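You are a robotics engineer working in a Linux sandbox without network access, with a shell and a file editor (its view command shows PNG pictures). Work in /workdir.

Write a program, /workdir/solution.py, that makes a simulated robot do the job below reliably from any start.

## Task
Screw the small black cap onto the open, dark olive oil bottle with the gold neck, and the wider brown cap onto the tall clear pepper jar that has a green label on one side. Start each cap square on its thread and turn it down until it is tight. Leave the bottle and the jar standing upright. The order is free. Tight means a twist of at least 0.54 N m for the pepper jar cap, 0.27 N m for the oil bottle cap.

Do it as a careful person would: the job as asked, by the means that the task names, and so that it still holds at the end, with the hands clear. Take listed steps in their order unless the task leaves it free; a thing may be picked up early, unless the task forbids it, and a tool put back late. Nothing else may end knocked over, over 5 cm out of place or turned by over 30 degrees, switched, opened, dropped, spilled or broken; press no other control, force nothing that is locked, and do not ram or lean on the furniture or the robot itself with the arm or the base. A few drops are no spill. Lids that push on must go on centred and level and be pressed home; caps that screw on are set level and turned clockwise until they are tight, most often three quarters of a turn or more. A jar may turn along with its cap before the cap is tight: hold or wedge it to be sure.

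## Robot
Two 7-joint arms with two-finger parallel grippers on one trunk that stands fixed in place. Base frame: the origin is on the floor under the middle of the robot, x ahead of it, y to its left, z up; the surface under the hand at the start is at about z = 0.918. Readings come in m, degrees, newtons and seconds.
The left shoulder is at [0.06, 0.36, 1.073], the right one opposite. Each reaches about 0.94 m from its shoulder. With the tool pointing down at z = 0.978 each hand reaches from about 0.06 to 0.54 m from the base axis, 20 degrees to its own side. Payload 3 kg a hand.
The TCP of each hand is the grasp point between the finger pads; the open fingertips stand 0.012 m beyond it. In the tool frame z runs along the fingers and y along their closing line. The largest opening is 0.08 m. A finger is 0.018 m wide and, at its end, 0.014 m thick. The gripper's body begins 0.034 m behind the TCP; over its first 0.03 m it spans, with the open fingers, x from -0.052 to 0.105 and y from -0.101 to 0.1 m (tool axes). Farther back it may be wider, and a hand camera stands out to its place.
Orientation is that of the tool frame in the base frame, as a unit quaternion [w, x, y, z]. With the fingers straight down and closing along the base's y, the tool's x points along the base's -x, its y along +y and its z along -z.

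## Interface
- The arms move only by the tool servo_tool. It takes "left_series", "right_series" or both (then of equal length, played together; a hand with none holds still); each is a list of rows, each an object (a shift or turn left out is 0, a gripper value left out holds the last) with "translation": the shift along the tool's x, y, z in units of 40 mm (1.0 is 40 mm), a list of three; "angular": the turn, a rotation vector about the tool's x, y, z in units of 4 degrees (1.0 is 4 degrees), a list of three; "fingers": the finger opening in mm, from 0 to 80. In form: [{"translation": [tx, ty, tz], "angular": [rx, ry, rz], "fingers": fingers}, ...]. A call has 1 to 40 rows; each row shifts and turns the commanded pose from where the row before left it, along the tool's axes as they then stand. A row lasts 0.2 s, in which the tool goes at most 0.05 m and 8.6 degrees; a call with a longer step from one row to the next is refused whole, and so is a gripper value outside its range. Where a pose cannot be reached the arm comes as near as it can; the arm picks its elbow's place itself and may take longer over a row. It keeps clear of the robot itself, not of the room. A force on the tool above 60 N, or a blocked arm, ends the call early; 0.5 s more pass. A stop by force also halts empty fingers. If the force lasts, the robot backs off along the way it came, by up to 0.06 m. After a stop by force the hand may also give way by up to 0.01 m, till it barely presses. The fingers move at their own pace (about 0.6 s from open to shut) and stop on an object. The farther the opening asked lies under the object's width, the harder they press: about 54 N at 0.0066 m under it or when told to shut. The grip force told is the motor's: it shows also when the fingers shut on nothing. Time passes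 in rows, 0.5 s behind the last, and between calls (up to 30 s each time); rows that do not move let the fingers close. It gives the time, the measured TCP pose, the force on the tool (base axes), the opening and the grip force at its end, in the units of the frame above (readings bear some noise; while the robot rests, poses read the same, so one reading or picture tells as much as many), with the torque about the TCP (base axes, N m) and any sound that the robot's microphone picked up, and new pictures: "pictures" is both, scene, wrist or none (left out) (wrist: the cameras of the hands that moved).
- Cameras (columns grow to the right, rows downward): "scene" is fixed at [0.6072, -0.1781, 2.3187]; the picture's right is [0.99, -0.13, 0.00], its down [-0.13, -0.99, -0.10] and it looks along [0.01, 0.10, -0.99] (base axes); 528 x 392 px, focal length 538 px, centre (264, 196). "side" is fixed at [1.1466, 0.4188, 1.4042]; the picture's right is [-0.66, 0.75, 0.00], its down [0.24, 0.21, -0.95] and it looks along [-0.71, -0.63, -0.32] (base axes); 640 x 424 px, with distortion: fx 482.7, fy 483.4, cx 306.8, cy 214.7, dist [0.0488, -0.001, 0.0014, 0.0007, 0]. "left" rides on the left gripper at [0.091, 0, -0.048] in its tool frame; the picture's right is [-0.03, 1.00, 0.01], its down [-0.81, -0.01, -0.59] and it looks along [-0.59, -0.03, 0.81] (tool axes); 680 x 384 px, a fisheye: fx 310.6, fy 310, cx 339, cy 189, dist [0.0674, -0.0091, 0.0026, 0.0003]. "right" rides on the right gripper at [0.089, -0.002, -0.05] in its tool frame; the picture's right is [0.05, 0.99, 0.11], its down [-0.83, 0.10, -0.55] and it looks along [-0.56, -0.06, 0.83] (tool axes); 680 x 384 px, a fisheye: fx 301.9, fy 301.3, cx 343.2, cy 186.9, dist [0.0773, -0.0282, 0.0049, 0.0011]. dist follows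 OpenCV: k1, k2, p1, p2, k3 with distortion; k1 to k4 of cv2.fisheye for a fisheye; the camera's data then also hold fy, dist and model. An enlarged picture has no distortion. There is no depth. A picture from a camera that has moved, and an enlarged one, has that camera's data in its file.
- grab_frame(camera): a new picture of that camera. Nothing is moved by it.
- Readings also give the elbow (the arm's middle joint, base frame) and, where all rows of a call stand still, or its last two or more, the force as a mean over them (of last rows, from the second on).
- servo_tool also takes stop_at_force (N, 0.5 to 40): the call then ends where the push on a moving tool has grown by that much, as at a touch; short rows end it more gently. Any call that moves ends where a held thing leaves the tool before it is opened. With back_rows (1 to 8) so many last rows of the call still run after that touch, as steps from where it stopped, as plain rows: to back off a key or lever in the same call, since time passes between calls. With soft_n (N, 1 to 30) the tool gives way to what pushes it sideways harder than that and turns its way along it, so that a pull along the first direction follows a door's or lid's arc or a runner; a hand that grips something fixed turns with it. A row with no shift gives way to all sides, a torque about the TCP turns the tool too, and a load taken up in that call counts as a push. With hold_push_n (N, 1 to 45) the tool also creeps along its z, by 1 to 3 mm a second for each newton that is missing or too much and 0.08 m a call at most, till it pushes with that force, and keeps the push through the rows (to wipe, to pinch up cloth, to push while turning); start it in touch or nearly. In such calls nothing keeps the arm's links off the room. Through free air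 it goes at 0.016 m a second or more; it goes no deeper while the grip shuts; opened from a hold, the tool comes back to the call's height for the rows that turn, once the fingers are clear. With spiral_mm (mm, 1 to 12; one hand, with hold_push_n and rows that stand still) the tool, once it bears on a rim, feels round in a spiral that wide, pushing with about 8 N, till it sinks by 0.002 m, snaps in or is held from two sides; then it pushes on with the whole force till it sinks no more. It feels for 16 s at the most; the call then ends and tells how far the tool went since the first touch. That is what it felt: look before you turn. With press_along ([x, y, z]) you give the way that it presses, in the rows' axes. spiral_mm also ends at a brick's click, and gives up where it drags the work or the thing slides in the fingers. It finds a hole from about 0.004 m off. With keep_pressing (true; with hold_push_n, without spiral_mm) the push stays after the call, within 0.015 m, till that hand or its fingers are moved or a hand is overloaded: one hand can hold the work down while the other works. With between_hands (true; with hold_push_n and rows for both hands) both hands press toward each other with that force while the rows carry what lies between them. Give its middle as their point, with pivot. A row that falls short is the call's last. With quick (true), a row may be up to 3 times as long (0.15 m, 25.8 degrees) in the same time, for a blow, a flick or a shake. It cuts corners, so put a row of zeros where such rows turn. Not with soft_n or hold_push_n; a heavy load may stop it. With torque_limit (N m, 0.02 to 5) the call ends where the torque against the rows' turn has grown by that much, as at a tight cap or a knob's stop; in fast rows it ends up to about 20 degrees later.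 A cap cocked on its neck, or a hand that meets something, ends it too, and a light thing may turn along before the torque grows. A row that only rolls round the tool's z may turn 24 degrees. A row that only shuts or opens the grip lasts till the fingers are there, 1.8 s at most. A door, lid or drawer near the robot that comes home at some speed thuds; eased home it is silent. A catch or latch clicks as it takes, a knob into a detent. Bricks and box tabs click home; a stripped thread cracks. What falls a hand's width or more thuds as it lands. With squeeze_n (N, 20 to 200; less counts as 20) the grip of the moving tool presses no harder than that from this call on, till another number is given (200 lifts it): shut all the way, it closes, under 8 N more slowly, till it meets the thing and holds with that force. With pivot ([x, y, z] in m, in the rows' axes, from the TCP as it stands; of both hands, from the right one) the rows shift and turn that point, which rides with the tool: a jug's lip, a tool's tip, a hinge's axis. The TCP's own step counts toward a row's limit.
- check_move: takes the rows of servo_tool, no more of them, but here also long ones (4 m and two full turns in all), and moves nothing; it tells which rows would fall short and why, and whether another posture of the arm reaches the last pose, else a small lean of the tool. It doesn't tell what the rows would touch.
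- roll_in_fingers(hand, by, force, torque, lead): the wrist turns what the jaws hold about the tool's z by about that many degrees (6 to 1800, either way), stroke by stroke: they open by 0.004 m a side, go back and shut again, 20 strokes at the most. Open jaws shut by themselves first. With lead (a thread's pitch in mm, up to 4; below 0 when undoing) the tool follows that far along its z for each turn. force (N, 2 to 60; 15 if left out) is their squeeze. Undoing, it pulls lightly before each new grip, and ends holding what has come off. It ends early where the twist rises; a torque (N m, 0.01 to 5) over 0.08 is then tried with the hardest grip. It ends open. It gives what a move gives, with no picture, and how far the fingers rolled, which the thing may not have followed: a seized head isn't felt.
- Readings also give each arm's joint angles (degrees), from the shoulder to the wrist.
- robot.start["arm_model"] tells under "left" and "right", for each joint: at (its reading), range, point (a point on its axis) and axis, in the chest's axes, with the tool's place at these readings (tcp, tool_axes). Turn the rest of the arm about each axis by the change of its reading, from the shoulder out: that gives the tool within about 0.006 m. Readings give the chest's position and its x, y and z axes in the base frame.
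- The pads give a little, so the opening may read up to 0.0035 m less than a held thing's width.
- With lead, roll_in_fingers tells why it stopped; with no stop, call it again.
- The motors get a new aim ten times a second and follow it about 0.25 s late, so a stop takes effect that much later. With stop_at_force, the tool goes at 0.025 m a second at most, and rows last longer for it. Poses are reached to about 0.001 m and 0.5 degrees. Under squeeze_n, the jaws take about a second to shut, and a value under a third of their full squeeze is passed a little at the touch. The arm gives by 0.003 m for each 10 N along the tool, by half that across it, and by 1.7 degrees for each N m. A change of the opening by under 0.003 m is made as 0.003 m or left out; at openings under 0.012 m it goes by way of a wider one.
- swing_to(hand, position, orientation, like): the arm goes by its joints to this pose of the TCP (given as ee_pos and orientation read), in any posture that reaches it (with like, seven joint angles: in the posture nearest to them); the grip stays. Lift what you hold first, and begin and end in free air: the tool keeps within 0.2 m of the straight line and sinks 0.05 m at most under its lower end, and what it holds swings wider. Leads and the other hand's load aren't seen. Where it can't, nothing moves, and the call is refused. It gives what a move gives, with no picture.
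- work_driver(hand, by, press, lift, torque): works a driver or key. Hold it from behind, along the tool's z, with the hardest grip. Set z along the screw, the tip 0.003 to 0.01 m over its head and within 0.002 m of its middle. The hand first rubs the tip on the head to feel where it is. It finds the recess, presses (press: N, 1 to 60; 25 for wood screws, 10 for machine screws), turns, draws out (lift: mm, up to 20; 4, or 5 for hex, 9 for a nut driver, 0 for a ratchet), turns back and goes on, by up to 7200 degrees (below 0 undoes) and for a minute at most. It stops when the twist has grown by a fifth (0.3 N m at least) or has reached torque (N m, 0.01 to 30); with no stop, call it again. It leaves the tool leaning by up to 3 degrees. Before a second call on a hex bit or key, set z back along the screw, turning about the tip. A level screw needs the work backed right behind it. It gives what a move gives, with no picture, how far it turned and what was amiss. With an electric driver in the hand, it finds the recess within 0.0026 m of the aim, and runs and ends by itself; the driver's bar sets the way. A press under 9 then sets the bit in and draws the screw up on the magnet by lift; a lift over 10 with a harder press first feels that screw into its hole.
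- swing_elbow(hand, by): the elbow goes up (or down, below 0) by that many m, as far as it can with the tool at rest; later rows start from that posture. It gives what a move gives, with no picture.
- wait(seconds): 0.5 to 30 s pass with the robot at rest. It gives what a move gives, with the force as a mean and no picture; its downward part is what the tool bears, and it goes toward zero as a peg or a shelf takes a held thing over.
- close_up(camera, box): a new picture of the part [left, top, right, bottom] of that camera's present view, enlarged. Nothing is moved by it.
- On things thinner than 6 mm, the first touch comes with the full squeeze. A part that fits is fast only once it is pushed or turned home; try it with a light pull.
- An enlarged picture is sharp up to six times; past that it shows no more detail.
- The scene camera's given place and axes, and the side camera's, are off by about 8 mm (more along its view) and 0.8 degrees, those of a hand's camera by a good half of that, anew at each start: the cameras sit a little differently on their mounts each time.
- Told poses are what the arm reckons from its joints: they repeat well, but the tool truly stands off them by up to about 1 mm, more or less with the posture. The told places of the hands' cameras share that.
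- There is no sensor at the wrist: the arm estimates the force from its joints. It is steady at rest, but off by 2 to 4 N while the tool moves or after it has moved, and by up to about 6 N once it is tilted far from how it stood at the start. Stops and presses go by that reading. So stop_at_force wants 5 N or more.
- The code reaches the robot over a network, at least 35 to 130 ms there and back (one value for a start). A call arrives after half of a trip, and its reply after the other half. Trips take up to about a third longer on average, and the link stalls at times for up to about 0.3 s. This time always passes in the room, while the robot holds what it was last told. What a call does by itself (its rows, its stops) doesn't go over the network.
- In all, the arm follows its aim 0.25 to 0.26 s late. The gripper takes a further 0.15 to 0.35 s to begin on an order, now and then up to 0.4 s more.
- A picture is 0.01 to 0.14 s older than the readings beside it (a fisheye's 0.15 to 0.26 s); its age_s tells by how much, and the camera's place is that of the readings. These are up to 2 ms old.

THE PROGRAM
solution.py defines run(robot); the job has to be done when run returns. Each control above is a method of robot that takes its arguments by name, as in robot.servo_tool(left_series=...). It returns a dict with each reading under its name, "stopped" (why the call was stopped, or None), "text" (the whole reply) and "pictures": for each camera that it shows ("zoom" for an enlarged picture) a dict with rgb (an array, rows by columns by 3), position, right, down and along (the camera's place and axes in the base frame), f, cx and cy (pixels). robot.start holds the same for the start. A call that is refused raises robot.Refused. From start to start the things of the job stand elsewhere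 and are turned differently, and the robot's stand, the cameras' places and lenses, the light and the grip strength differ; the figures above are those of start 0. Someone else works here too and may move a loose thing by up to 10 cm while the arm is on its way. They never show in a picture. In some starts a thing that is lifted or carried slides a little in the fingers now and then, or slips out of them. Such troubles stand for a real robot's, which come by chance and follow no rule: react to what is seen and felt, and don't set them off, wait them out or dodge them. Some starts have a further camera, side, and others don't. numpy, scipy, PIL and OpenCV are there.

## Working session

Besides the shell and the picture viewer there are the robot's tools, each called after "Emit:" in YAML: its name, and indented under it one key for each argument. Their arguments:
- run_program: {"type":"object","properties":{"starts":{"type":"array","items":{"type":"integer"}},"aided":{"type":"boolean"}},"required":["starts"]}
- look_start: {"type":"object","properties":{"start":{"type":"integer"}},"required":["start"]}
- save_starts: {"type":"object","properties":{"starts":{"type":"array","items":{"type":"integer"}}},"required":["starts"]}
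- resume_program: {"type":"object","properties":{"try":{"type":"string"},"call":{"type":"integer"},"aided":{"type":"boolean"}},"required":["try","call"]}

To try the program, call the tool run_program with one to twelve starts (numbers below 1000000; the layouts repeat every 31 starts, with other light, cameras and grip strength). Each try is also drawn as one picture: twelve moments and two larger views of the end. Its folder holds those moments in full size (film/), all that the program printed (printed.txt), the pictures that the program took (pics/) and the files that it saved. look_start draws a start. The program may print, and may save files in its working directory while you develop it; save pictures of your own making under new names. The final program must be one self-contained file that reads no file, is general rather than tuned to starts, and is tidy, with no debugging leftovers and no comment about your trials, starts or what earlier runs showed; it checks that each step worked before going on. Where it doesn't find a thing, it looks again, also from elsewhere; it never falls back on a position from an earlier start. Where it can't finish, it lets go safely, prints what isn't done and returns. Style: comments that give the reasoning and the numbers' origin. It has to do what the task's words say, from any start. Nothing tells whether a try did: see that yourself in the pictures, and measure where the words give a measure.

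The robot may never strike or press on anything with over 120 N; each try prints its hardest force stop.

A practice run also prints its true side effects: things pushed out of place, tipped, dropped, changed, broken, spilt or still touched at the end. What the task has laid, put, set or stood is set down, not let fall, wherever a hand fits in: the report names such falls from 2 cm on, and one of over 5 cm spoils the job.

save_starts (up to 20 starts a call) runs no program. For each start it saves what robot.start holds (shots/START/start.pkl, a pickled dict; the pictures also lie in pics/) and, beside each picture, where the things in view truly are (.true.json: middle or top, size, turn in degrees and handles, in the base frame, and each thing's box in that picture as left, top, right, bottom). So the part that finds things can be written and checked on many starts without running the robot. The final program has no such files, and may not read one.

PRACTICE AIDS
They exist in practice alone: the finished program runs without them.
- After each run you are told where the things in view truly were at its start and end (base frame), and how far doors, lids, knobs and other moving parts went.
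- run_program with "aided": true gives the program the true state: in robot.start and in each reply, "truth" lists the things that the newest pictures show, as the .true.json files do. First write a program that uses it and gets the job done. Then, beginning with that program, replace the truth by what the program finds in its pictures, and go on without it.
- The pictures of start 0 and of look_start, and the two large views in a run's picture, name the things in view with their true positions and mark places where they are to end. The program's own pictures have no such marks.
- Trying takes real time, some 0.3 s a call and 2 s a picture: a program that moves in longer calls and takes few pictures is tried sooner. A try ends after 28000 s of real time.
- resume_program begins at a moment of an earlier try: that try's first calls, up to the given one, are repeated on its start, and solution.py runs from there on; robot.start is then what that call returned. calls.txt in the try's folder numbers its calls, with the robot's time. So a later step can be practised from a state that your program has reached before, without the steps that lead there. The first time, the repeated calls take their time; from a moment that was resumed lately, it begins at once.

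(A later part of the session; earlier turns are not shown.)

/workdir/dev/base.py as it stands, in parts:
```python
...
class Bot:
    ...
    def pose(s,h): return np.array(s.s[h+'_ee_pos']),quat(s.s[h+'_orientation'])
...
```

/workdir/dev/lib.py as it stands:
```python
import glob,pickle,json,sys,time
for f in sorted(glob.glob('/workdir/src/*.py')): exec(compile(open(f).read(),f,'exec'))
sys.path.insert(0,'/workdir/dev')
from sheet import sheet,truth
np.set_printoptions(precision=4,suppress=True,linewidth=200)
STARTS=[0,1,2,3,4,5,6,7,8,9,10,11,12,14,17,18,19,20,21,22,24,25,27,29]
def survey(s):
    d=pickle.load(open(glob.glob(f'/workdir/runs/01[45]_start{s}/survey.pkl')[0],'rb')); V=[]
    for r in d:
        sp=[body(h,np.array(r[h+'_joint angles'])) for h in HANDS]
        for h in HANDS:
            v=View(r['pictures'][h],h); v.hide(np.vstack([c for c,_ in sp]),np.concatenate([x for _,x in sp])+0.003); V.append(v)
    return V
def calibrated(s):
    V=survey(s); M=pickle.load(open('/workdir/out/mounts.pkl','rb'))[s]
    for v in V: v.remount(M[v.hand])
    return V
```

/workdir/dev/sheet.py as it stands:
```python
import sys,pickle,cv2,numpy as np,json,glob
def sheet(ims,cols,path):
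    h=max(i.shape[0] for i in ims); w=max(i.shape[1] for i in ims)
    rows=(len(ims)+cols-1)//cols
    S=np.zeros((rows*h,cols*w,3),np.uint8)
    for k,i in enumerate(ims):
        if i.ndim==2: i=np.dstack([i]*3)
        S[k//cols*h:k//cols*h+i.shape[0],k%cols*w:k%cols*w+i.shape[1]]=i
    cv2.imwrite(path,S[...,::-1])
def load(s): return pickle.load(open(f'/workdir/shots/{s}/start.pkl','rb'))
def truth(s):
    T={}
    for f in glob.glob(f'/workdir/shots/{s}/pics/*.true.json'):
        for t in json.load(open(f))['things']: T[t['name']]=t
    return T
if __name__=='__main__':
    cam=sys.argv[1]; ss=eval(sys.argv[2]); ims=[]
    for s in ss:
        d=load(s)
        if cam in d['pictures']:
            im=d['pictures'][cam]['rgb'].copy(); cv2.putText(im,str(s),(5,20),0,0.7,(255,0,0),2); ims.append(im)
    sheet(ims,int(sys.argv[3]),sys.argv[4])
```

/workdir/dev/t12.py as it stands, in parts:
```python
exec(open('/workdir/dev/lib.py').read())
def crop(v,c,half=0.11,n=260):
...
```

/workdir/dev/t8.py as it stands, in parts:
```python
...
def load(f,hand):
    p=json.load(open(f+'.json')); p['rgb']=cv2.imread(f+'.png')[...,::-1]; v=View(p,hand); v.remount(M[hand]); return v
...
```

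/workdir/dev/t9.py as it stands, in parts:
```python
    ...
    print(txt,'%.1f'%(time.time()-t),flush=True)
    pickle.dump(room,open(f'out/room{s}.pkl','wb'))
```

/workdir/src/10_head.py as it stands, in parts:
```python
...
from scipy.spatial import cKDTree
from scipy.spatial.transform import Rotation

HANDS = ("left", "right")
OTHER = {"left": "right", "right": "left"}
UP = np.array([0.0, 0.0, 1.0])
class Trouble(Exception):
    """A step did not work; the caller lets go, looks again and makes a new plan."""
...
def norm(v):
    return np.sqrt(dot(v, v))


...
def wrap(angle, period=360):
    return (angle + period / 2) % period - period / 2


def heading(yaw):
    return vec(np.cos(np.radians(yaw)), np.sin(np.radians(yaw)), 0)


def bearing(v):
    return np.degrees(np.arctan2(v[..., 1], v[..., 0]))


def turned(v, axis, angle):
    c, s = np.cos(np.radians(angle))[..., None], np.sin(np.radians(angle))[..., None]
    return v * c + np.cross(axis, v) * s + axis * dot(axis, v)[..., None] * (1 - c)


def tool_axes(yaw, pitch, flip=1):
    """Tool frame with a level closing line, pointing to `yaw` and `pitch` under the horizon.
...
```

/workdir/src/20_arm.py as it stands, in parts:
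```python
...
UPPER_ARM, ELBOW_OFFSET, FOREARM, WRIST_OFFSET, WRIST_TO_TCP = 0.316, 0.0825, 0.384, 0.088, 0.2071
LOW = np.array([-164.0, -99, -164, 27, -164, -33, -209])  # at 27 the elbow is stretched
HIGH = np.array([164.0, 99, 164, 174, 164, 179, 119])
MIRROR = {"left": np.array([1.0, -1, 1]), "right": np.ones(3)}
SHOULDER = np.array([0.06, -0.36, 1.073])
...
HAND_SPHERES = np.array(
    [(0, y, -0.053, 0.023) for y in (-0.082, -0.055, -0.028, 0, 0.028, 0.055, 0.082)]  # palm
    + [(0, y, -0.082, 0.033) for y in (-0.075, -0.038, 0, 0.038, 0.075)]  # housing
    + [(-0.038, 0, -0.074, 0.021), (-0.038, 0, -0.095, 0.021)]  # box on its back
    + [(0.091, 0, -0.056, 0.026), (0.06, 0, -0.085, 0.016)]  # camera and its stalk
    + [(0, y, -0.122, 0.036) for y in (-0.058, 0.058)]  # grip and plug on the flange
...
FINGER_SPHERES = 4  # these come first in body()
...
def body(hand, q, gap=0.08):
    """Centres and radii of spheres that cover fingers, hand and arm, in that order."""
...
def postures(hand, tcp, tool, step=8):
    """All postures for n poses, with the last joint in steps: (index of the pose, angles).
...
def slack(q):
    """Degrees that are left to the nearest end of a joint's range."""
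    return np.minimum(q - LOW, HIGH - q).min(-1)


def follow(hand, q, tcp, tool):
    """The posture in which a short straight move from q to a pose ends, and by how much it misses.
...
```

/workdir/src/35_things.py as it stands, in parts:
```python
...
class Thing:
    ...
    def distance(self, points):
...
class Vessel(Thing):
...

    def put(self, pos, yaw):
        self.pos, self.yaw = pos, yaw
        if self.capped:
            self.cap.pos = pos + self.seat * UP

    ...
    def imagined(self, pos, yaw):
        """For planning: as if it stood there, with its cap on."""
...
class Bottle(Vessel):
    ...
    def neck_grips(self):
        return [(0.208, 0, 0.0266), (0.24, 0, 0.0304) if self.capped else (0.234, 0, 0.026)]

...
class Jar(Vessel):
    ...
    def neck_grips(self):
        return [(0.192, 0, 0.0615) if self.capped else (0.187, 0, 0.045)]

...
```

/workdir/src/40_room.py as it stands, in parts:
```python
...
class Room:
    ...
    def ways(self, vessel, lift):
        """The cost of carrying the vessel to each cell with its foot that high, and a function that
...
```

View /workdir/out/a.png

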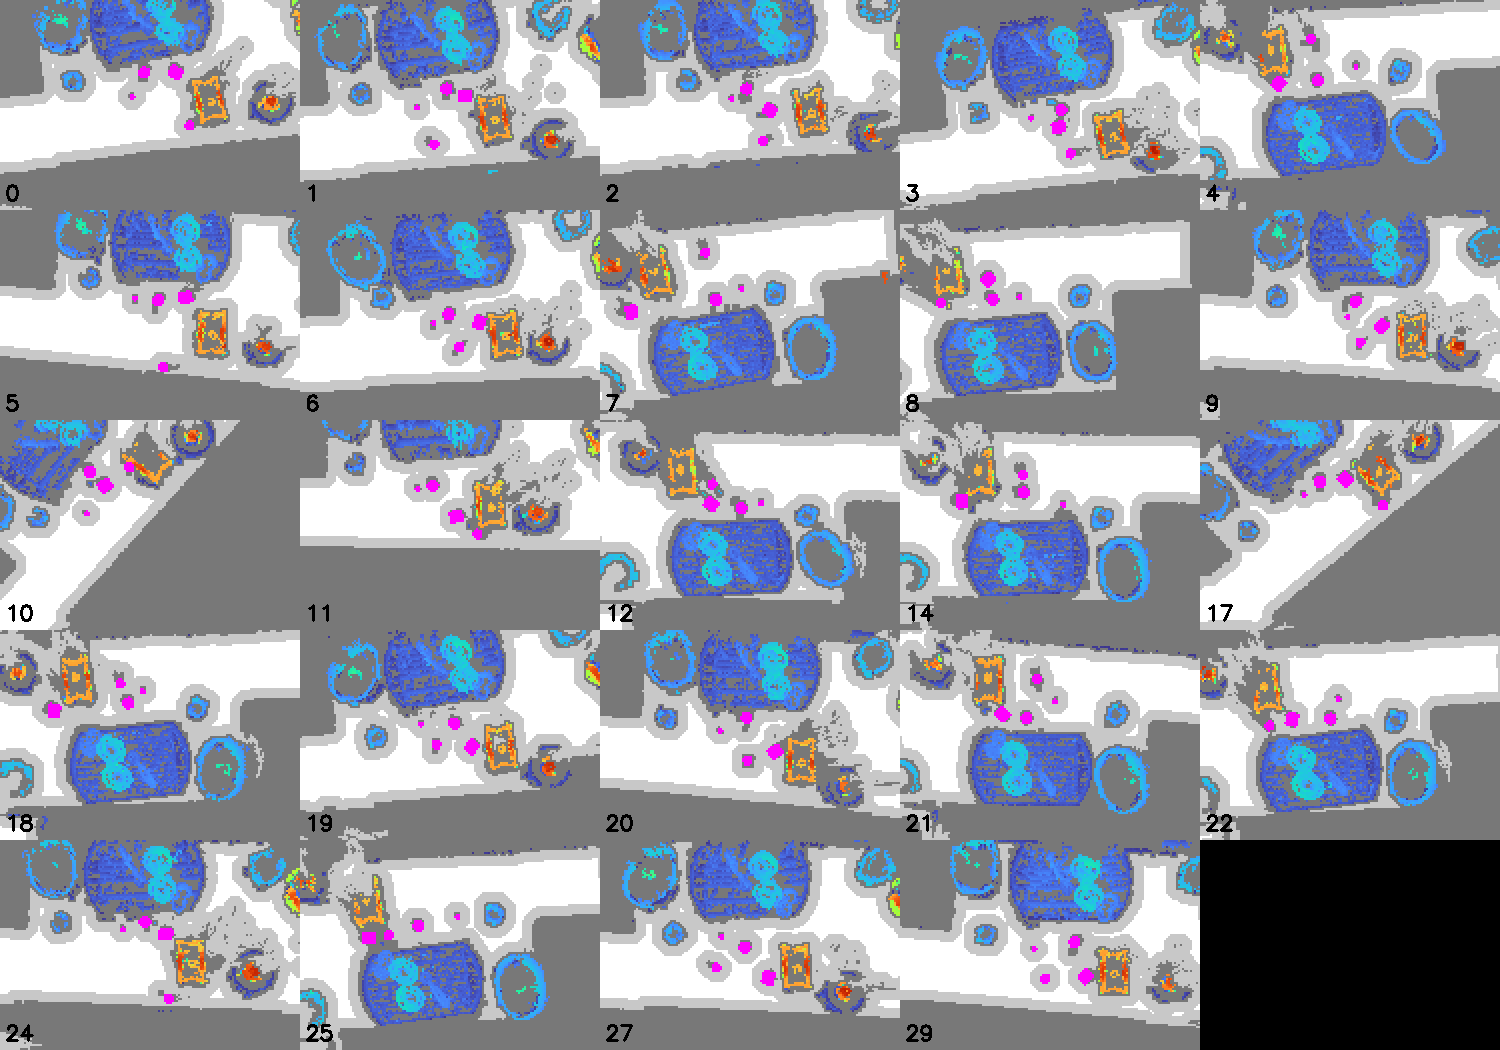

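```bash
cd /workdir && python - <<'E'
s=open('/workdir/src/20_arm.py').read()
s=s.replace("LOW = np.array([-164.0, -99, -164, 27, -164, -33, -209])  # at 27 the elbow is stretched","LOW = np.array([-164.0, -99, -164, 36, -164, -33, -209])  # at 27 the elbow would be stretched")
open('/workdir/src/20_arm.py','w').write(s)
E
cat > src/50_plan.py <<'E'
# ---------------------------------------------------------------------------------------------
# Planning.  A cost of 0 is a move with room to spare, about 5 one that barely goes.
# ---------------------------------------------------------------------------------------------

STAND_OFF = 0.08  # from here the whole thing is in the camera's view and the fingers are clear of it
CAP_RISE = 0.028  # caps come and go straight down and up: 18 mm of thread, and 10 mm of air
REST = np.array([-15.0, -35, 0, 115, 0, 100, 20])  # hand high and drawn back, on its own side


class Options:
    """Ways for one arm to do a step, as columns of equal length."""

    def __init__(self, **columns):
        vars(self).update(columns)

    def __len__(self):
        return len(self.cost)

    def __getitem__(self, rows):
        return Options(**{name: column[rows] for name, column in vars(self).items()})

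    def best(self, count, per_pose=1):
        """The cheapest that are possible; only a few for each pose, so that they differ."""
        order = np.lexsort((self.cost, self.pose))
        rank = np.arange(len(order)) - np.searchsorted(self.pose[order], self.pose[order])
        kept = self[order[(rank < per_pose) & np.isfinite(self.cost[order])]]
        return kept[np.argsort(kept.cost)[:count]]


def pinch(share):
    """The cost of having only that share of a comfortable margin; under a seventh it is no go."""
    return np.where(share > 1 / 7, 1 / np.clip(share, 1 / 7, 1) - 1, np.inf)


def apart(one, other):
    """The least gap between two bodies of spheres; the first may be a batch."""
    gaps = cdist(one[0].reshape(-1, 3), other[0]) - other[1]
    return (gaps.min(1).reshape(one[0].shape[:-1]) - one[1]).min(-1)


def cheapest(entries):
    return min(entries, key=lambda entry: entry[0], default=(np.inf, None))


class Planner:
    def __init__(self, room):
        self.room = room

    def leeway(self, hand, q, gap, but=()):
        """The least clearance, as a share of 25 mm for the hand and of 50 mm for the arm."""
        centres, radii = body(hand, q, gap)
        over_counter = centres[..., 2] - self.room.counter + 0.005
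        over_counter[..., :FINGER_SPHERES] += 0.02  # fingers have to come down to the caps
        gaps = np.minimum(self.room.distance(centres, but), over_counter) - radii
        of_hand = FINGER_SPHERES + len(HAND_SPHERES)
        upper_arm = norm(centres[..., :of_hand, None, :] - centres[..., None, [-4, -3], :]).min(-1) - 0.07
        stand = centres[..., :of_hand, 0] - 0.14  # the arms' feet reach this far forward
        own = (np.minimum(upper_arm, stand) - radii[:of_hand]).min(-1)
        return np.minimum(np.minimum(gaps[..., :of_hand].min(-1), own) / 0.025, gaps[..., of_hand:].min(-1) / 0.05)

    def trace(self, hand, q, poses, gap, but):
        """Postures along a straight-line move through the poses, and the worst cost up to each."""
        path, costs = [], []
        for tcp, tool in poses:
            before, (q, miss) = q, follow(hand, q, tcp, tool)
            cost = pinch(self.leeway(hand, q, gap, but)) + pinch(slack(q) / 20)
            smooth = (miss < 0.001) & (abs(q - before).max(-1) < 35)  # more: it is near a singularity
            path.append(q)
            costs.append(np.where(smooth, cost, np.inf))
        return np.stack(path, 1), np.maximum.accumulate(np.stack(costs, 1), 1)

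    def grasps(self, hand, things, grips, yaws, pitches, gap, rise=0.0):
        """Ways to close on things[0], each with the posture at its stand-off (entry)."""
        grip, yaw, pitch, flip = (a.ravel() for a in np.meshgrid(range(len(grips)), yaws, pitches, (1, -1)))
        height, short, width = np.array(grips, float)[grip].T
        tool = tool_axes(yaw, pitch, flip)
        offset = height[:, None] * UP - short[:, None] * heading(yaw)
        spheres = (things[0].pos + offset)[:, None] + HAND_SPHERES[:, :3] @ np.swapaxes(tool, 1, 2)
        fits = np.all([(thing.distance(spheres) > HAND_SPHERES[:, 3]).all(1) for thing in things], 0)
        fits &= (self.room.distance(spheres, things) > HAND_SPHERES[:, 3]).all(1)
        found = Options(hand=np.full(len(yaw), hand), pose=np.arange(len(yaw)), yaw=yaw, pitch=pitch, flip=flip,
                        tool=tool, offset=offset, width=width, rise=np.full(len(yaw), rise),
                        away=rise * UP - (STAND_OFF - rise) * tool[..., 2])[fits]
        index, q = postures(hand, things[0].pos + found.offset, found.tool)
        found = found[index]
        found.q, found.cost = q, norm((q - REST) * (1, 1, 1, 0.3, 1, 0.3, 0.5)) / 250
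        found.cost = found.cost + pinch(self.leeway(hand, q, gap, things)) + pinch(slack(q) / 20)
        found = found.best(500, per_pose=4)
        tcp = things[0].pos + found.offset
        path, costs = self.trace(hand, found.q, [(tcp + share * found.away, found.tool) for share in (0.4, 1)],
                                 gap, things)
        found.entry, found.cost = path[:, -1], found.cost + costs[:, -1] / 2
        return found.best(500, per_pose=4)

    def cap_grasps(self, hand, things):
        """The TCP goes 17 mm above the cap's lower edge, which keeps the fingertips 2 to 5 mm higher
        than that edge.  Leaning grasps reach farther but hold less of the cap."""
        found = self.grasps(hand, things, [(0.017, 0, 2 * things[0].radius)], np.arange(0, 360, 15.0),
                            (90, 80, 70, 60, 50), things[0].opening, CAP_RISE)
        found.cost = found.cost + (90 - found.pitch) / 30
        return found

    def vessel_grasps(self, hand, vessel, grips, pitches):
        yaws = vessel.yaw + np.arange(0, 360, 90) if vessel.square else np.arange(0, 360, 15.0)
        return self.grasps(hand, vessel.parts(), grips, yaws, pitches, 0.08)

    def capping(self, vessel, picks):
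        """Cost, and the pick and the seat; they lean alike, so that the cap stays level."""
        pairs = []
        for hand in HANDS:
            seats = self.cap_grasps(hand, [vessel.cap, vessel])
            total = np.where((picks[hand].pitch * picks[hand].flip)[:, None] == seats.pitch * seats.flip,
                             picks[hand].cost[:, None] + seats.cost, np.inf)
            if total.size:
                pick, seat = np.unravel_index(total.argmin(), total.shape)
                pairs.append((total.min(), (picks[hand][pick], seats[seat])))
        return cheapest(pairs)

    def strokes(self, hand, vessel):
        """Grasps on the seated cap, each with the stroke (in steps of 20 degrees) that pays best."""
        things = [vessel.cap, vessel]
        found = self.cap_grasps(hand, things).best(300, per_pose=2)
        turns = np.arange(20.0, 121, 20)
        poses = [(vessel.cap.pos + found.offset, tool_axes(found.yaw - turn, found.pitch, found.flip))
                 for turn in turns]
        found.path, costs = self.trace(hand, found.q, poses, vessel.cap.opening, things)
        costs = costs + 60 / turns
        found.stroke, found.cost = turns[costs.argmin(1)], found.cost + costs.min(1)
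        return found.best(60)

    def tightening(self, vessel):
        """Cost, and the hold and the strokes that go together without the arms meeting."""
        pairs = []
        for hand in HANDS:
            holds = self.vessel_grasps(hand, vessel, vessel.body_grips, (5, 15, 25)).best(30)
            turns = self.strokes(OTHER[hand], vessel) if len(holds) else []
            if not len(turns):
                continue
            swept = body(OTHER[hand], np.hstack([turns.entry[:, None], turns.q[:, None], turns.path]),
                         vessel.cap.opening)
            used = np.arange(-1, turns.path.shape[1] + 1) * 20 <= turns.stroke[:, None]
            for hold in holds:
                if hold.cost + turns.cost[0] < cheapest(pairs)[0]:
                    gaps = np.where(used, apart(swept, body(hand, hold.q)), 1).min(1)
                    total = hold.cost + turns.cost + pinch(gaps / 0.03)
                    pairs.append((total.min(), (hold, turns[total.argmin()])))
        return cheapest(pairs)

    def work(self, vessel, pos, yaw, picks):
        """The cost of what is left to do on the vessel, if it stood there."""
        capped = vessel.capped
        with vessel.imagined(pos, yaw):
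            cost = self.tightening(vessel)[0]
            return cost if capped or cost == np.inf else cost + self.capping(vessel, picks)[0]

    def picks(self, vessel):
        return {hand: self.cap_grasps(hand, [vessel.cap]) for hand in HANDS}

    def lifts(self, vessel):
        """Grasps to carry the vessel by; hung from its neck it keeps itself upright."""
        found = {hand: self.vessel_grasps(hand, vessel, vessel.neck_grips() + vessel.body_grips[-1:],
                                          (90, 75, 60, 45, 30, 15, 5)) for hand in HANDS}
        for grasps in found.values():
            grasps.cost = grasps.cost + (grasps.offset[:, 2] < 0.16)
        return {hand: grasps.best(120, per_pose=3) for hand, grasps in found.items() if len(grasps)}

    def carrying(self, vessel, lifts, way, lift, yaw):
        """Cost, and the grasp that takes the vessel along the way and leaves it at that yaw."""
        best = []
        for hand, found in lifts.items():
            swing = np.diff(bearing(way[[0, -1]] - SHOULDER * MIRROR[hand]))
            turns = wrap(np.array([yaw - vessel.yaw]) if vessel.square else swing + (0, -40, 40))
            found = found[np.tile(np.arange(len(found)), len(turns))]
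            found.turn = np.repeat(turns, len(found) // len(turns))
            poses = carried(found, way, lift)
            end, tool = poses[-1][0] - lift * UP, poses[-1][1]
            poses += [(end, tool), (end - STAND_OFF * tool[..., 2], tool)]
            costs = self.trace(hand, found.q, poses, 0.08, vessel.parts())[1][:, -1]
            total = found.cost / 2 + costs + abs(found.turn) / 200
            best.append((total.min(), found[total.argmin()]))
        return cheapest(best)

    def moving(self, vessel, wish, yaws, work, to_beat):
        """Cost and the carry to one of the cells that `wish` rates lowest; `work` adds the cost of
        being there.  Low carries are tried first: what slips then cannot fall far."""
        lifts, best = self.lifts(vessel), (to_beat, None)
        for lift in (0.012, 0.04, 0.07, 0.14) if lifts else ():  # over nothing, caps, board, food
            toll, way = self.room.ways(vessel, lift)
            rating = np.where(toll < 1000, wish + toll, np.inf)
            for _ in range(6):
                cell = np.unravel_index(rating.argmin(), rating.shape)
                place, fixed = self.room.cells[cell], 30 * lift + toll[cell] / 2
                if rating[cell] == np.inf:
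                    break
                rating[norm(self.room.cells - place) < 0.07] = np.inf
                for yaw in yaws(place):
                    there = fixed + work(place, yaw)
                    if there < best[0]:
                        cost, grasp = self.carrying(vessel, lifts, way(place), lift, yaw)
                        best = cheapest([best, (there + cost, (grasp, way(place), lift))])
            if best[0] < np.inf:
                break
        return best

    def fetching(self, vessel):
        """Cost of finishing the vessel, and the carry to a better spot (None: it can stay)."""
        picks = self.picks(vessel)
        here = self.work(vessel, vessel.pos, vessel.yaw, picks)
        if here < 7:
            return here, None
        cells = self.room.cells
        reach = np.sort([norm((cells - SHOULDER * MIRROR[hand])[..., :2]) for hand in HANDS], 0)
        around = self.room.distance(cells + 0.17 * UP, vessel.parts())
        free = (self.room.bare > vessel.radius + 0.01) & (self.room.distance(cells, vessel.parts()) > vessel.radius + 0.02)
        # One hand has to point down there (0.72 m at most), the other sideways (0.9 m); the palms
        # need 0.15 m all round, and so does the hand that fetches the cap.
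        wish = 20 * (np.maximum(reach[0] - 0.66, 0) + np.maximum(reach[1] - 0.8, 0) + np.maximum(0.17 - around, 0))
        wish += 20 * np.maximum(0.12 - norm(cells - vessel.cap.pos), 0) + 20 * np.maximum(0.42 - cells[..., 0], 0)

        def yaws(place):  # of the jar: a face turned to one shoulder or the other
            square = wrap(bearing(place - SHOULDER * np.array(list(MIRROR.values()))) - vessel.yaw, 90)
            return vessel.yaw + (square if vessel.square else np.zeros(1))

        # Carrying it there and back counts 4, for the risk of any handling.
        return self.moving(vessel, np.where(free, wish, np.inf), yaws,
                           lambda place, yaw: 4 + self.work(vessel, place, yaw, picks), here)

    def returning(self, vessel):
        """Cost and the carry home; where that is tight, 2 cm short of it is well within the 5 cm."""
        place, yaw = vessel.home
        off = norm(self.room.cells - place)
        return self.moving(vessel, np.where(off < 0.022, 15 * off, np.inf), lambda _: [yaw], lambda *_: 0, np.inf)

    def route(self, hand, start, goal, gap, other, but=()):
        """Postures between which the arm can swing straight (in its joints) from start to goal:
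        the cheapest chain through random postures, with steps checked only when they are wanted."""
        def cost(q):
            share = np.minimum(self.leeway(hand, q, gap, but), apart(body(hand, q, gap), other) / 0.03)
            return pinch(share) + np.maximum(2 - share, 0)

        random = np.random.default_rng(0)
        for spread in (15, 35):
            mix = random.dirichlet((0.5, 0.5, 0.5), 1500) @ np.array([start, goal, REST])
            nodes = np.clip(mix + random.normal(0, spread, mix.shape) * random.random((1500, 1)), LOW + 8, HIGH - 8)
            nodes = np.vstack([start, goal, nodes[cost(nodes) < 1][:150]])
            length = cdist(nodes * JOINT_WEIGHT, nodes * JOINT_WEIGHT)
            weights, checked = length + 10, set()
            for _ in range(600):
                total, before = dijkstra(weights, indices=0, return_predecessors=True)
                if total[1] == np.inf:
                    break
                chain = [1]
                while chain[0]:
                    chain.insert(0, before[chain[0]])
                fresh = set(zip(chain, chain[1:])) - checked
                if not fresh:
                    return nodes[chain]
                for a, b in fresh:
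                    between = np.linspace(nodes[a], nodes[b], 4 + int(length[a, b] / 1.2))[1:-1]
                    weights[a, b] = weights[b, a] = 10 + length[a, b] * (1 + 3 * cost(between).mean())
                    checked |= {(a, b), (b, a)}
        raise Trouble(f"no clear way for the {hand} arm")


JOINT_WEIGHT = np.array([1, 1, 0.8, 0.8, 0.4, 0.4, 0.2])  # about how far each joint moves the hand


def carried(grasp, way, lift):
    """Poses of a hand that raises what it grasps and takes it along the way, turning it evenly."""
    count = max(len(way), 2 + int(np.max(abs(grasp.turn)) / 12))
    poses = []
    for share in np.linspace(0, 1, count):
        place = interp1d(np.linspace(0, 1, len(way)), way, axis=0)(share) + lift * UP
        poses.append((place + turned(grasp.offset, UP, share * grasp.turn),
                      tool_axes(grasp.yaw + share * grasp.turn, grasp.pitch, grasp.flip)))
    return poses


E
python - <<'E'
s=open('/workdir/src/35_things.py').read()
s=s.replace('''    def put(self, pos, yaw):''','''    def parts(self):
        return [self, self.cap] if self.capped else [self]

    def put(self, pos, yaw):''')
open('/workdir/src/35_things.py','w').write(s)
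s=open('/workdir/src/10_head.py').read()
s=s.replace("from scipy.spatial.transform","from scipy.spatial.distance import cdist\nfrom scipy.spatial.transform")
open('/workdir/src/10_head.py','w').write(s)
E
cat > dev/t13.py <<'E'
exec(open('/workdir/dev/lib.py').read())
def g(o): return '%s y%.0f p%.0f f%d h%.3f c%.1f'%(o.hand[0],wrap(o.yaw),o.pitch,o.flip,o.offset[2],o.cost)
for s in eval(sys.argv[1]):
    room=pickle.load(open(f'out/room{s}.pkl','rb')); P=Planner(room)
    for v in room.things[:2]:
        t=time.time(); v.home=(v.pos,v.yaw)
        cost,carry=P.fetching(v); txt=f'{s:2d} {v.name[:3]} {cost:.1f} '
        if cost<np.inf:
            picks=P.picks(v)
            if carry: 
                gr,way,lift=carry; txt+=f'MOVE {way[0][:2].round(2)}->{way[-1][:2].round(2)} l{lift} t{gr.turn:.0f} [{g(gr)}] '; v.put(way[-1],v.yaw+gr.turn); picks=P.picks(v)
            with v.imagined(v.pos,v.yaw):
                c,(ho,tu)=P.tightening(v); c2,ps=P.capping(v,picks)
                txt+=f'cap {c2:.1f} '+(f'{ps[0].hand[0]} p{ps[0].pitch} ' if ps else '')+f'| {c:.1f} hold[{g(ho)}] turn p{tu.pitch} {tu.stroke:.0f}'
                if carry: txt+=' back %.1f'%P.returning(v)[0]
            v.put(*v.home)
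        print(txt,'%.0fs'%(time.time()-t),flush=True)
E
export OMP_NUM_THREADS=1 OPENBLAS_NUM_THREADS=1
python dev/t13.py "STARTS[:12]" > out/1.txt 2>&1 & python dev/t13.py "STARTS[12:]" > out/2.txt 2>&1; wait; cat out/1.txt out/2.txt
```

```text
 0 oil 2.8 cap 0.6 r p90 | 2.2 hold[l y-105 p25 f1 h0.110 c0.5] turn p90 40 1s
 0 pep 8.6 MOVE [ 0.79 -0.12]->[0.53 0.09] l0.012 t1 [r y-31 p15 f1 h0.187 c0.7] cap 1.3 l p80 | 1.8 hold[l y60 p5 f1 h0.130 c0.6] turn p90 120 back 1.1 12s
 1 oil 1.5 cap 0.4 l p90 | 1.1 hold[r y-45 p25 f1 h0.110 c0.5] turn p90 120 2s
 1 pep 13.1 MOVE [ 0.68 -0.07]->[0.59 0.01] l0.012 t-36 [l y-88 p75 f1 h0.187 c0.4] cap 5.9 l p60 | 2.0 hold[l y-123 p5 f1 h0.130 c0.6] turn p90 120 back 0.9 6s
 2 oil 1.7 cap 0.5 l p90 | 1.2 hold[r y-45 p25 f1 h0.110 c0.4] turn p90 120 2s
 2 pep 3.2 cap 0.7 l p90 | 2.5 hold[l y-121 p5 f1 h0.130 c0.9] turn p90 120 1s
 3 oil 2.4 cap 1.1 l p90 | 1.3 hold[r y-60 p25 f1 h0.110 c0.4] turn p90 120 1s
 3 pep inf  35s
 4 oil 9.7 MOVE [0.96 0.2 ]->[0.7  0.23] l0.012 t-1 [l y15 p5 f-1 h0.208 c0.9] cap 2.8 l p60 | 1.7 hold[r y90 p15 f1 h0.135 c1.0] turn p90 120 back inf 4s
 4 pep 14.7 MOVE [0.74 0.36]->[ 0.67 -0.2 ] l0.012 t-36 [l y51 p30 f-1 h0.130 c2.4] cap 3.5 l p60 | 3.5 hold[r y105 p15 f1 h0.130 c0.5] turn p60 40 back 2.4 5s
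 5 oil 1.7 cap 0.6 l p90 | 1.1 hold[r y-60 p25 f1 h0.110 c0.4] turn p90 120 2s
 5 pep 4.0 cap 0.7 r p90 | 3.2 hold[l y-76 p25 f1 h0.105 c0.5] turn p70 40 1s
 6 oil 1.7 cap 0.5 l p90 | 1.2 hold[r y-45 p25 f1 h0.110 c0.4] turn p90 120 2s
 6 pep 8.1 MOVE [ 0.59 -0.14]->[0.43 0.15] l0.012 t-7 [l y-112 p45 f1 h0.187 c0.8] cap 0.5 l p90 | 1.8 hold[l y-120 p5 f1 h0.130 c0.6] turn p90 120 back 1.3 11s
 7 oil 7.1 MOVE [0.94 0.23]->[0.68 0.25] l0.012 t-2 [l y15 p30 f1 h0.208 c0.4] cap 0.9 l p90 | 1.7 hold[r y90 p25 f1 h0.135 c0.5] turn p90 120 back 1.4 4s
 7 pep 10.8 MOVE [0.64 0.6 ]->[0.67 0.34] l0.012 t-12 [l y10 p75 f1 h0.187 c0.2] cap 0.9 l p90 | 5.2 hold[r y88 p5 f1 h0.130 c2.7] turn p90 100 back 0.9 4s
 8 oil 11.9 MOVE [0.69 0.55]->[0.66 0.23] l0.012 t11 [l y30 p45 f1 h0.234 c2.4] cap 3.4 l p70 | 1.2 hold[r y105 p25 f1 h0.110 c0.5] turn p90 120 back 3.9 5s
 8 pep 9.8 MOVE [0.81 0.31]->[ 0.62 -0.06] l0.012 t16 [l y38 p45 f-1 h0.187 c0.4] cap 0.6 l p90 | 2.5 hold[l y-127 p5 f1 h0.130 c0.9] turn p90 120 back 1.0 7s
 9 oil 1.7 cap 0.6 l p90 | 1.2 hold[r y-30 p25 f1 h0.110 c0.4] turn p90 120 2s
 9 pep 5.7 cap 1.4 l p80 | 4.3 hold[l y-134 p5 f1 h0.130 c1.0] turn p90 40 1s
10 oil inf  0s
10 pep inf  35s
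11 oil 4.1 cap 1.5 l p80 | 2.6 hold[l y0 p15 f1 h0.135 c0.5] turn p80 60 1s
11 pep 4.8 cap 1.4 l p80 | 3.4 hold[l y-75 p5 f1 h0.130 c0.7] turn p90 40 1s
12 oil 8.4 MOVE [0.83 0.19]->[ 0.69 -0.16] l0.012 t-67 [l y30 p30 f-1 h0.234 c0.7] cap 1.6 r p90 | 2.1 hold[l y15 p25 f1 h0.135 c0.9] turn p90 120 back 1.3 4s
12 pep 9.7 cap 1.0 l p90 | 8.7 hold[r y52 p25 f1 h0.130 c3.3] turn p80 40 4s
14 oil 7.2 MOVE [0.88 0.14]->[ 0.69 -0.16] l0.012 t-25 [l y0 p30 f1 h0.234 c0.4] cap 2.8 r p80 | 1.6 hold[l y-90 p25 f1 h0.110 c0.8] turn p90 120 back 0.9 4s
14 pep 12.5 MOVE [0.75 0.44]->[0.35 0.47] l0.012 t-24 [l y-85 p30 f-1 h0.130 c1.4] cap 1.3 l p80 | 5.5 hold[l y-109 p25 f-1 h0.130 c0.4] turn p50 40 back 1.2 4s
17 oil 5.4 cap 3.4 l p60 | 1.9 hold[l y0 p15 f1 h0.135 c0.6] turn p80 80 1s
17 pep 8.3 MOVE [0.86 0.03]->[0.63 0.04] l0.012 t19 [l y-48 p45 f1 h0.187 c0.4] cap 1.3 l p80 | 1.9 hold[l y-119 p5 f1 h0.130 c0.6] turn p90 120 back 0.8 10s
18 oil 9.7 MOVE [0.89 0.15]->[0.71 0.22] l0.012 t2 [l y15 p30 f1 h0.234 c0.4] cap 5.4 l p60 | 1.7 hold[r y90 p15 f1 h0.135 c0.8] turn p90 120 back 1.0 3s
18 pep 8.9 MOVE [0.75 0.48]->[0.73 0.2 ] l0.012 t-6 [l y-8 p75 f1 h0.187 c0.2] cap 4.0 l p60 | 3.2 hold[r y77 p15 f1 h0.130 c1.1] turn p90 40 back 1.0 3s
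19 oil 1.8 cap 0.6 l p90 | 1.2 hold[r y-15 p25 f1 h0.110 c0.5] turn p90 120 1s
19 pep 8.2 cap 3.6 l p80 | 4.6 hold[r y-39 p5 f1 h0.130 c2.0] turn p80 40 9s
20 oil 1.8 cap 0.6 l p90 | 1.2 hold[r y-30 p25 f1 h0.110 c0.4] turn p90 120 2s
20 pep 12.5 cap 1.7 l p80 | 10.9 hold[l y-146 p25 f1 h0.105 c3.0] turn p80 20 10s
21 oil 8.0 MOVE [0.91 0.07]->[0.68 0.01] l0.012 t-11 [l y0 p30 f1 h0.234 c0.4] cap 3.8 r p50 | 1.8 hold[r y90 p5 f1 h0.135 c0.6] turn p80 120 back 1.0 4s
21 pep 10.0 MOVE [0.73 0.24]->[ 0.71 -0.05] l0.012 t-17 [l y42 p60 f1 h0.187 c0.3] cap 1.9 l p80 | 2.6 hold[r y115 p25 f1 h0.105 c0.5] turn p70 60 back 1.0 6s
22 oil 12.0 MOVE [0.68 0.41]->[0.68 0.18] l0.14 t19 [l y15 p60 f1 h0.234 c0.2] cap 3.9 r p60 | 2.0 hold[r y105 p25 f1 h0.135 c0.5] turn p90 120 back 4.6 17s
22 pep 4.0 cap 0.8 l p90 | 3.2 hold[r y77 p25 f1 h0.105 c0.8] turn p90 40 1s
24 oil 1.8 cap 0.5 l p90 | 1.3 hold[r y-75 p25 f1 h0.110 c0.4] turn p90 100 2s
24 pep 10.6 MOVE [ 0.68 -0.07]->[0.54 0.12] l0.012 t-21 [l y-95 p60 f1 h0.187 c0.4] cap 2.0 l p90 | 2.0 hold[l y-117 p5 f1 h0.130 c0.6] turn p90 120 back 0.9 10s
25 oil 3.7 cap 1.3 l p80 | 2.3 hold[r y75 p15 f1 h0.135 c0.9] turn p90 80 1s
25 pep 14.1 MOVE [0.67 0.41]->[ 0.62 -0.18] l0.14 t17 [l y0 p45 f1 h0.187 c1.2] cap 2.2 l p70 | 2.6 hold[r y108 p15 f1 h0.130 c0.6] turn p70 60 back 6.3 21s
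27 oil 2.1 cap 1.0 l p90 | 1.1 hold[r y-15 p25 f1 h0.110 c0.5] turn p90 120 2s
27 pep 9.0 MOVE [ 0.46 -0.09]->[0.37 0.3 ] l0.012 t3 [l y-104 p75 f1 h0.187 c0.3] cap 1.4 r p80 | 2.6 hold[l y-101 p5 f1 h0.130 c0.5] turn p80 120 back 0.8 8s
29 oil 1.6 cap 0.5 l p90 | 1.2 hold[r y-45 p25 f1 h0.110 c0.4] turn p90 120 2s
29 pep 7.8 cap 1.4 l p90 | 6.3 hold[l y-137 p15 f1 h0.105 c2.3] turn p50 60 8s
```

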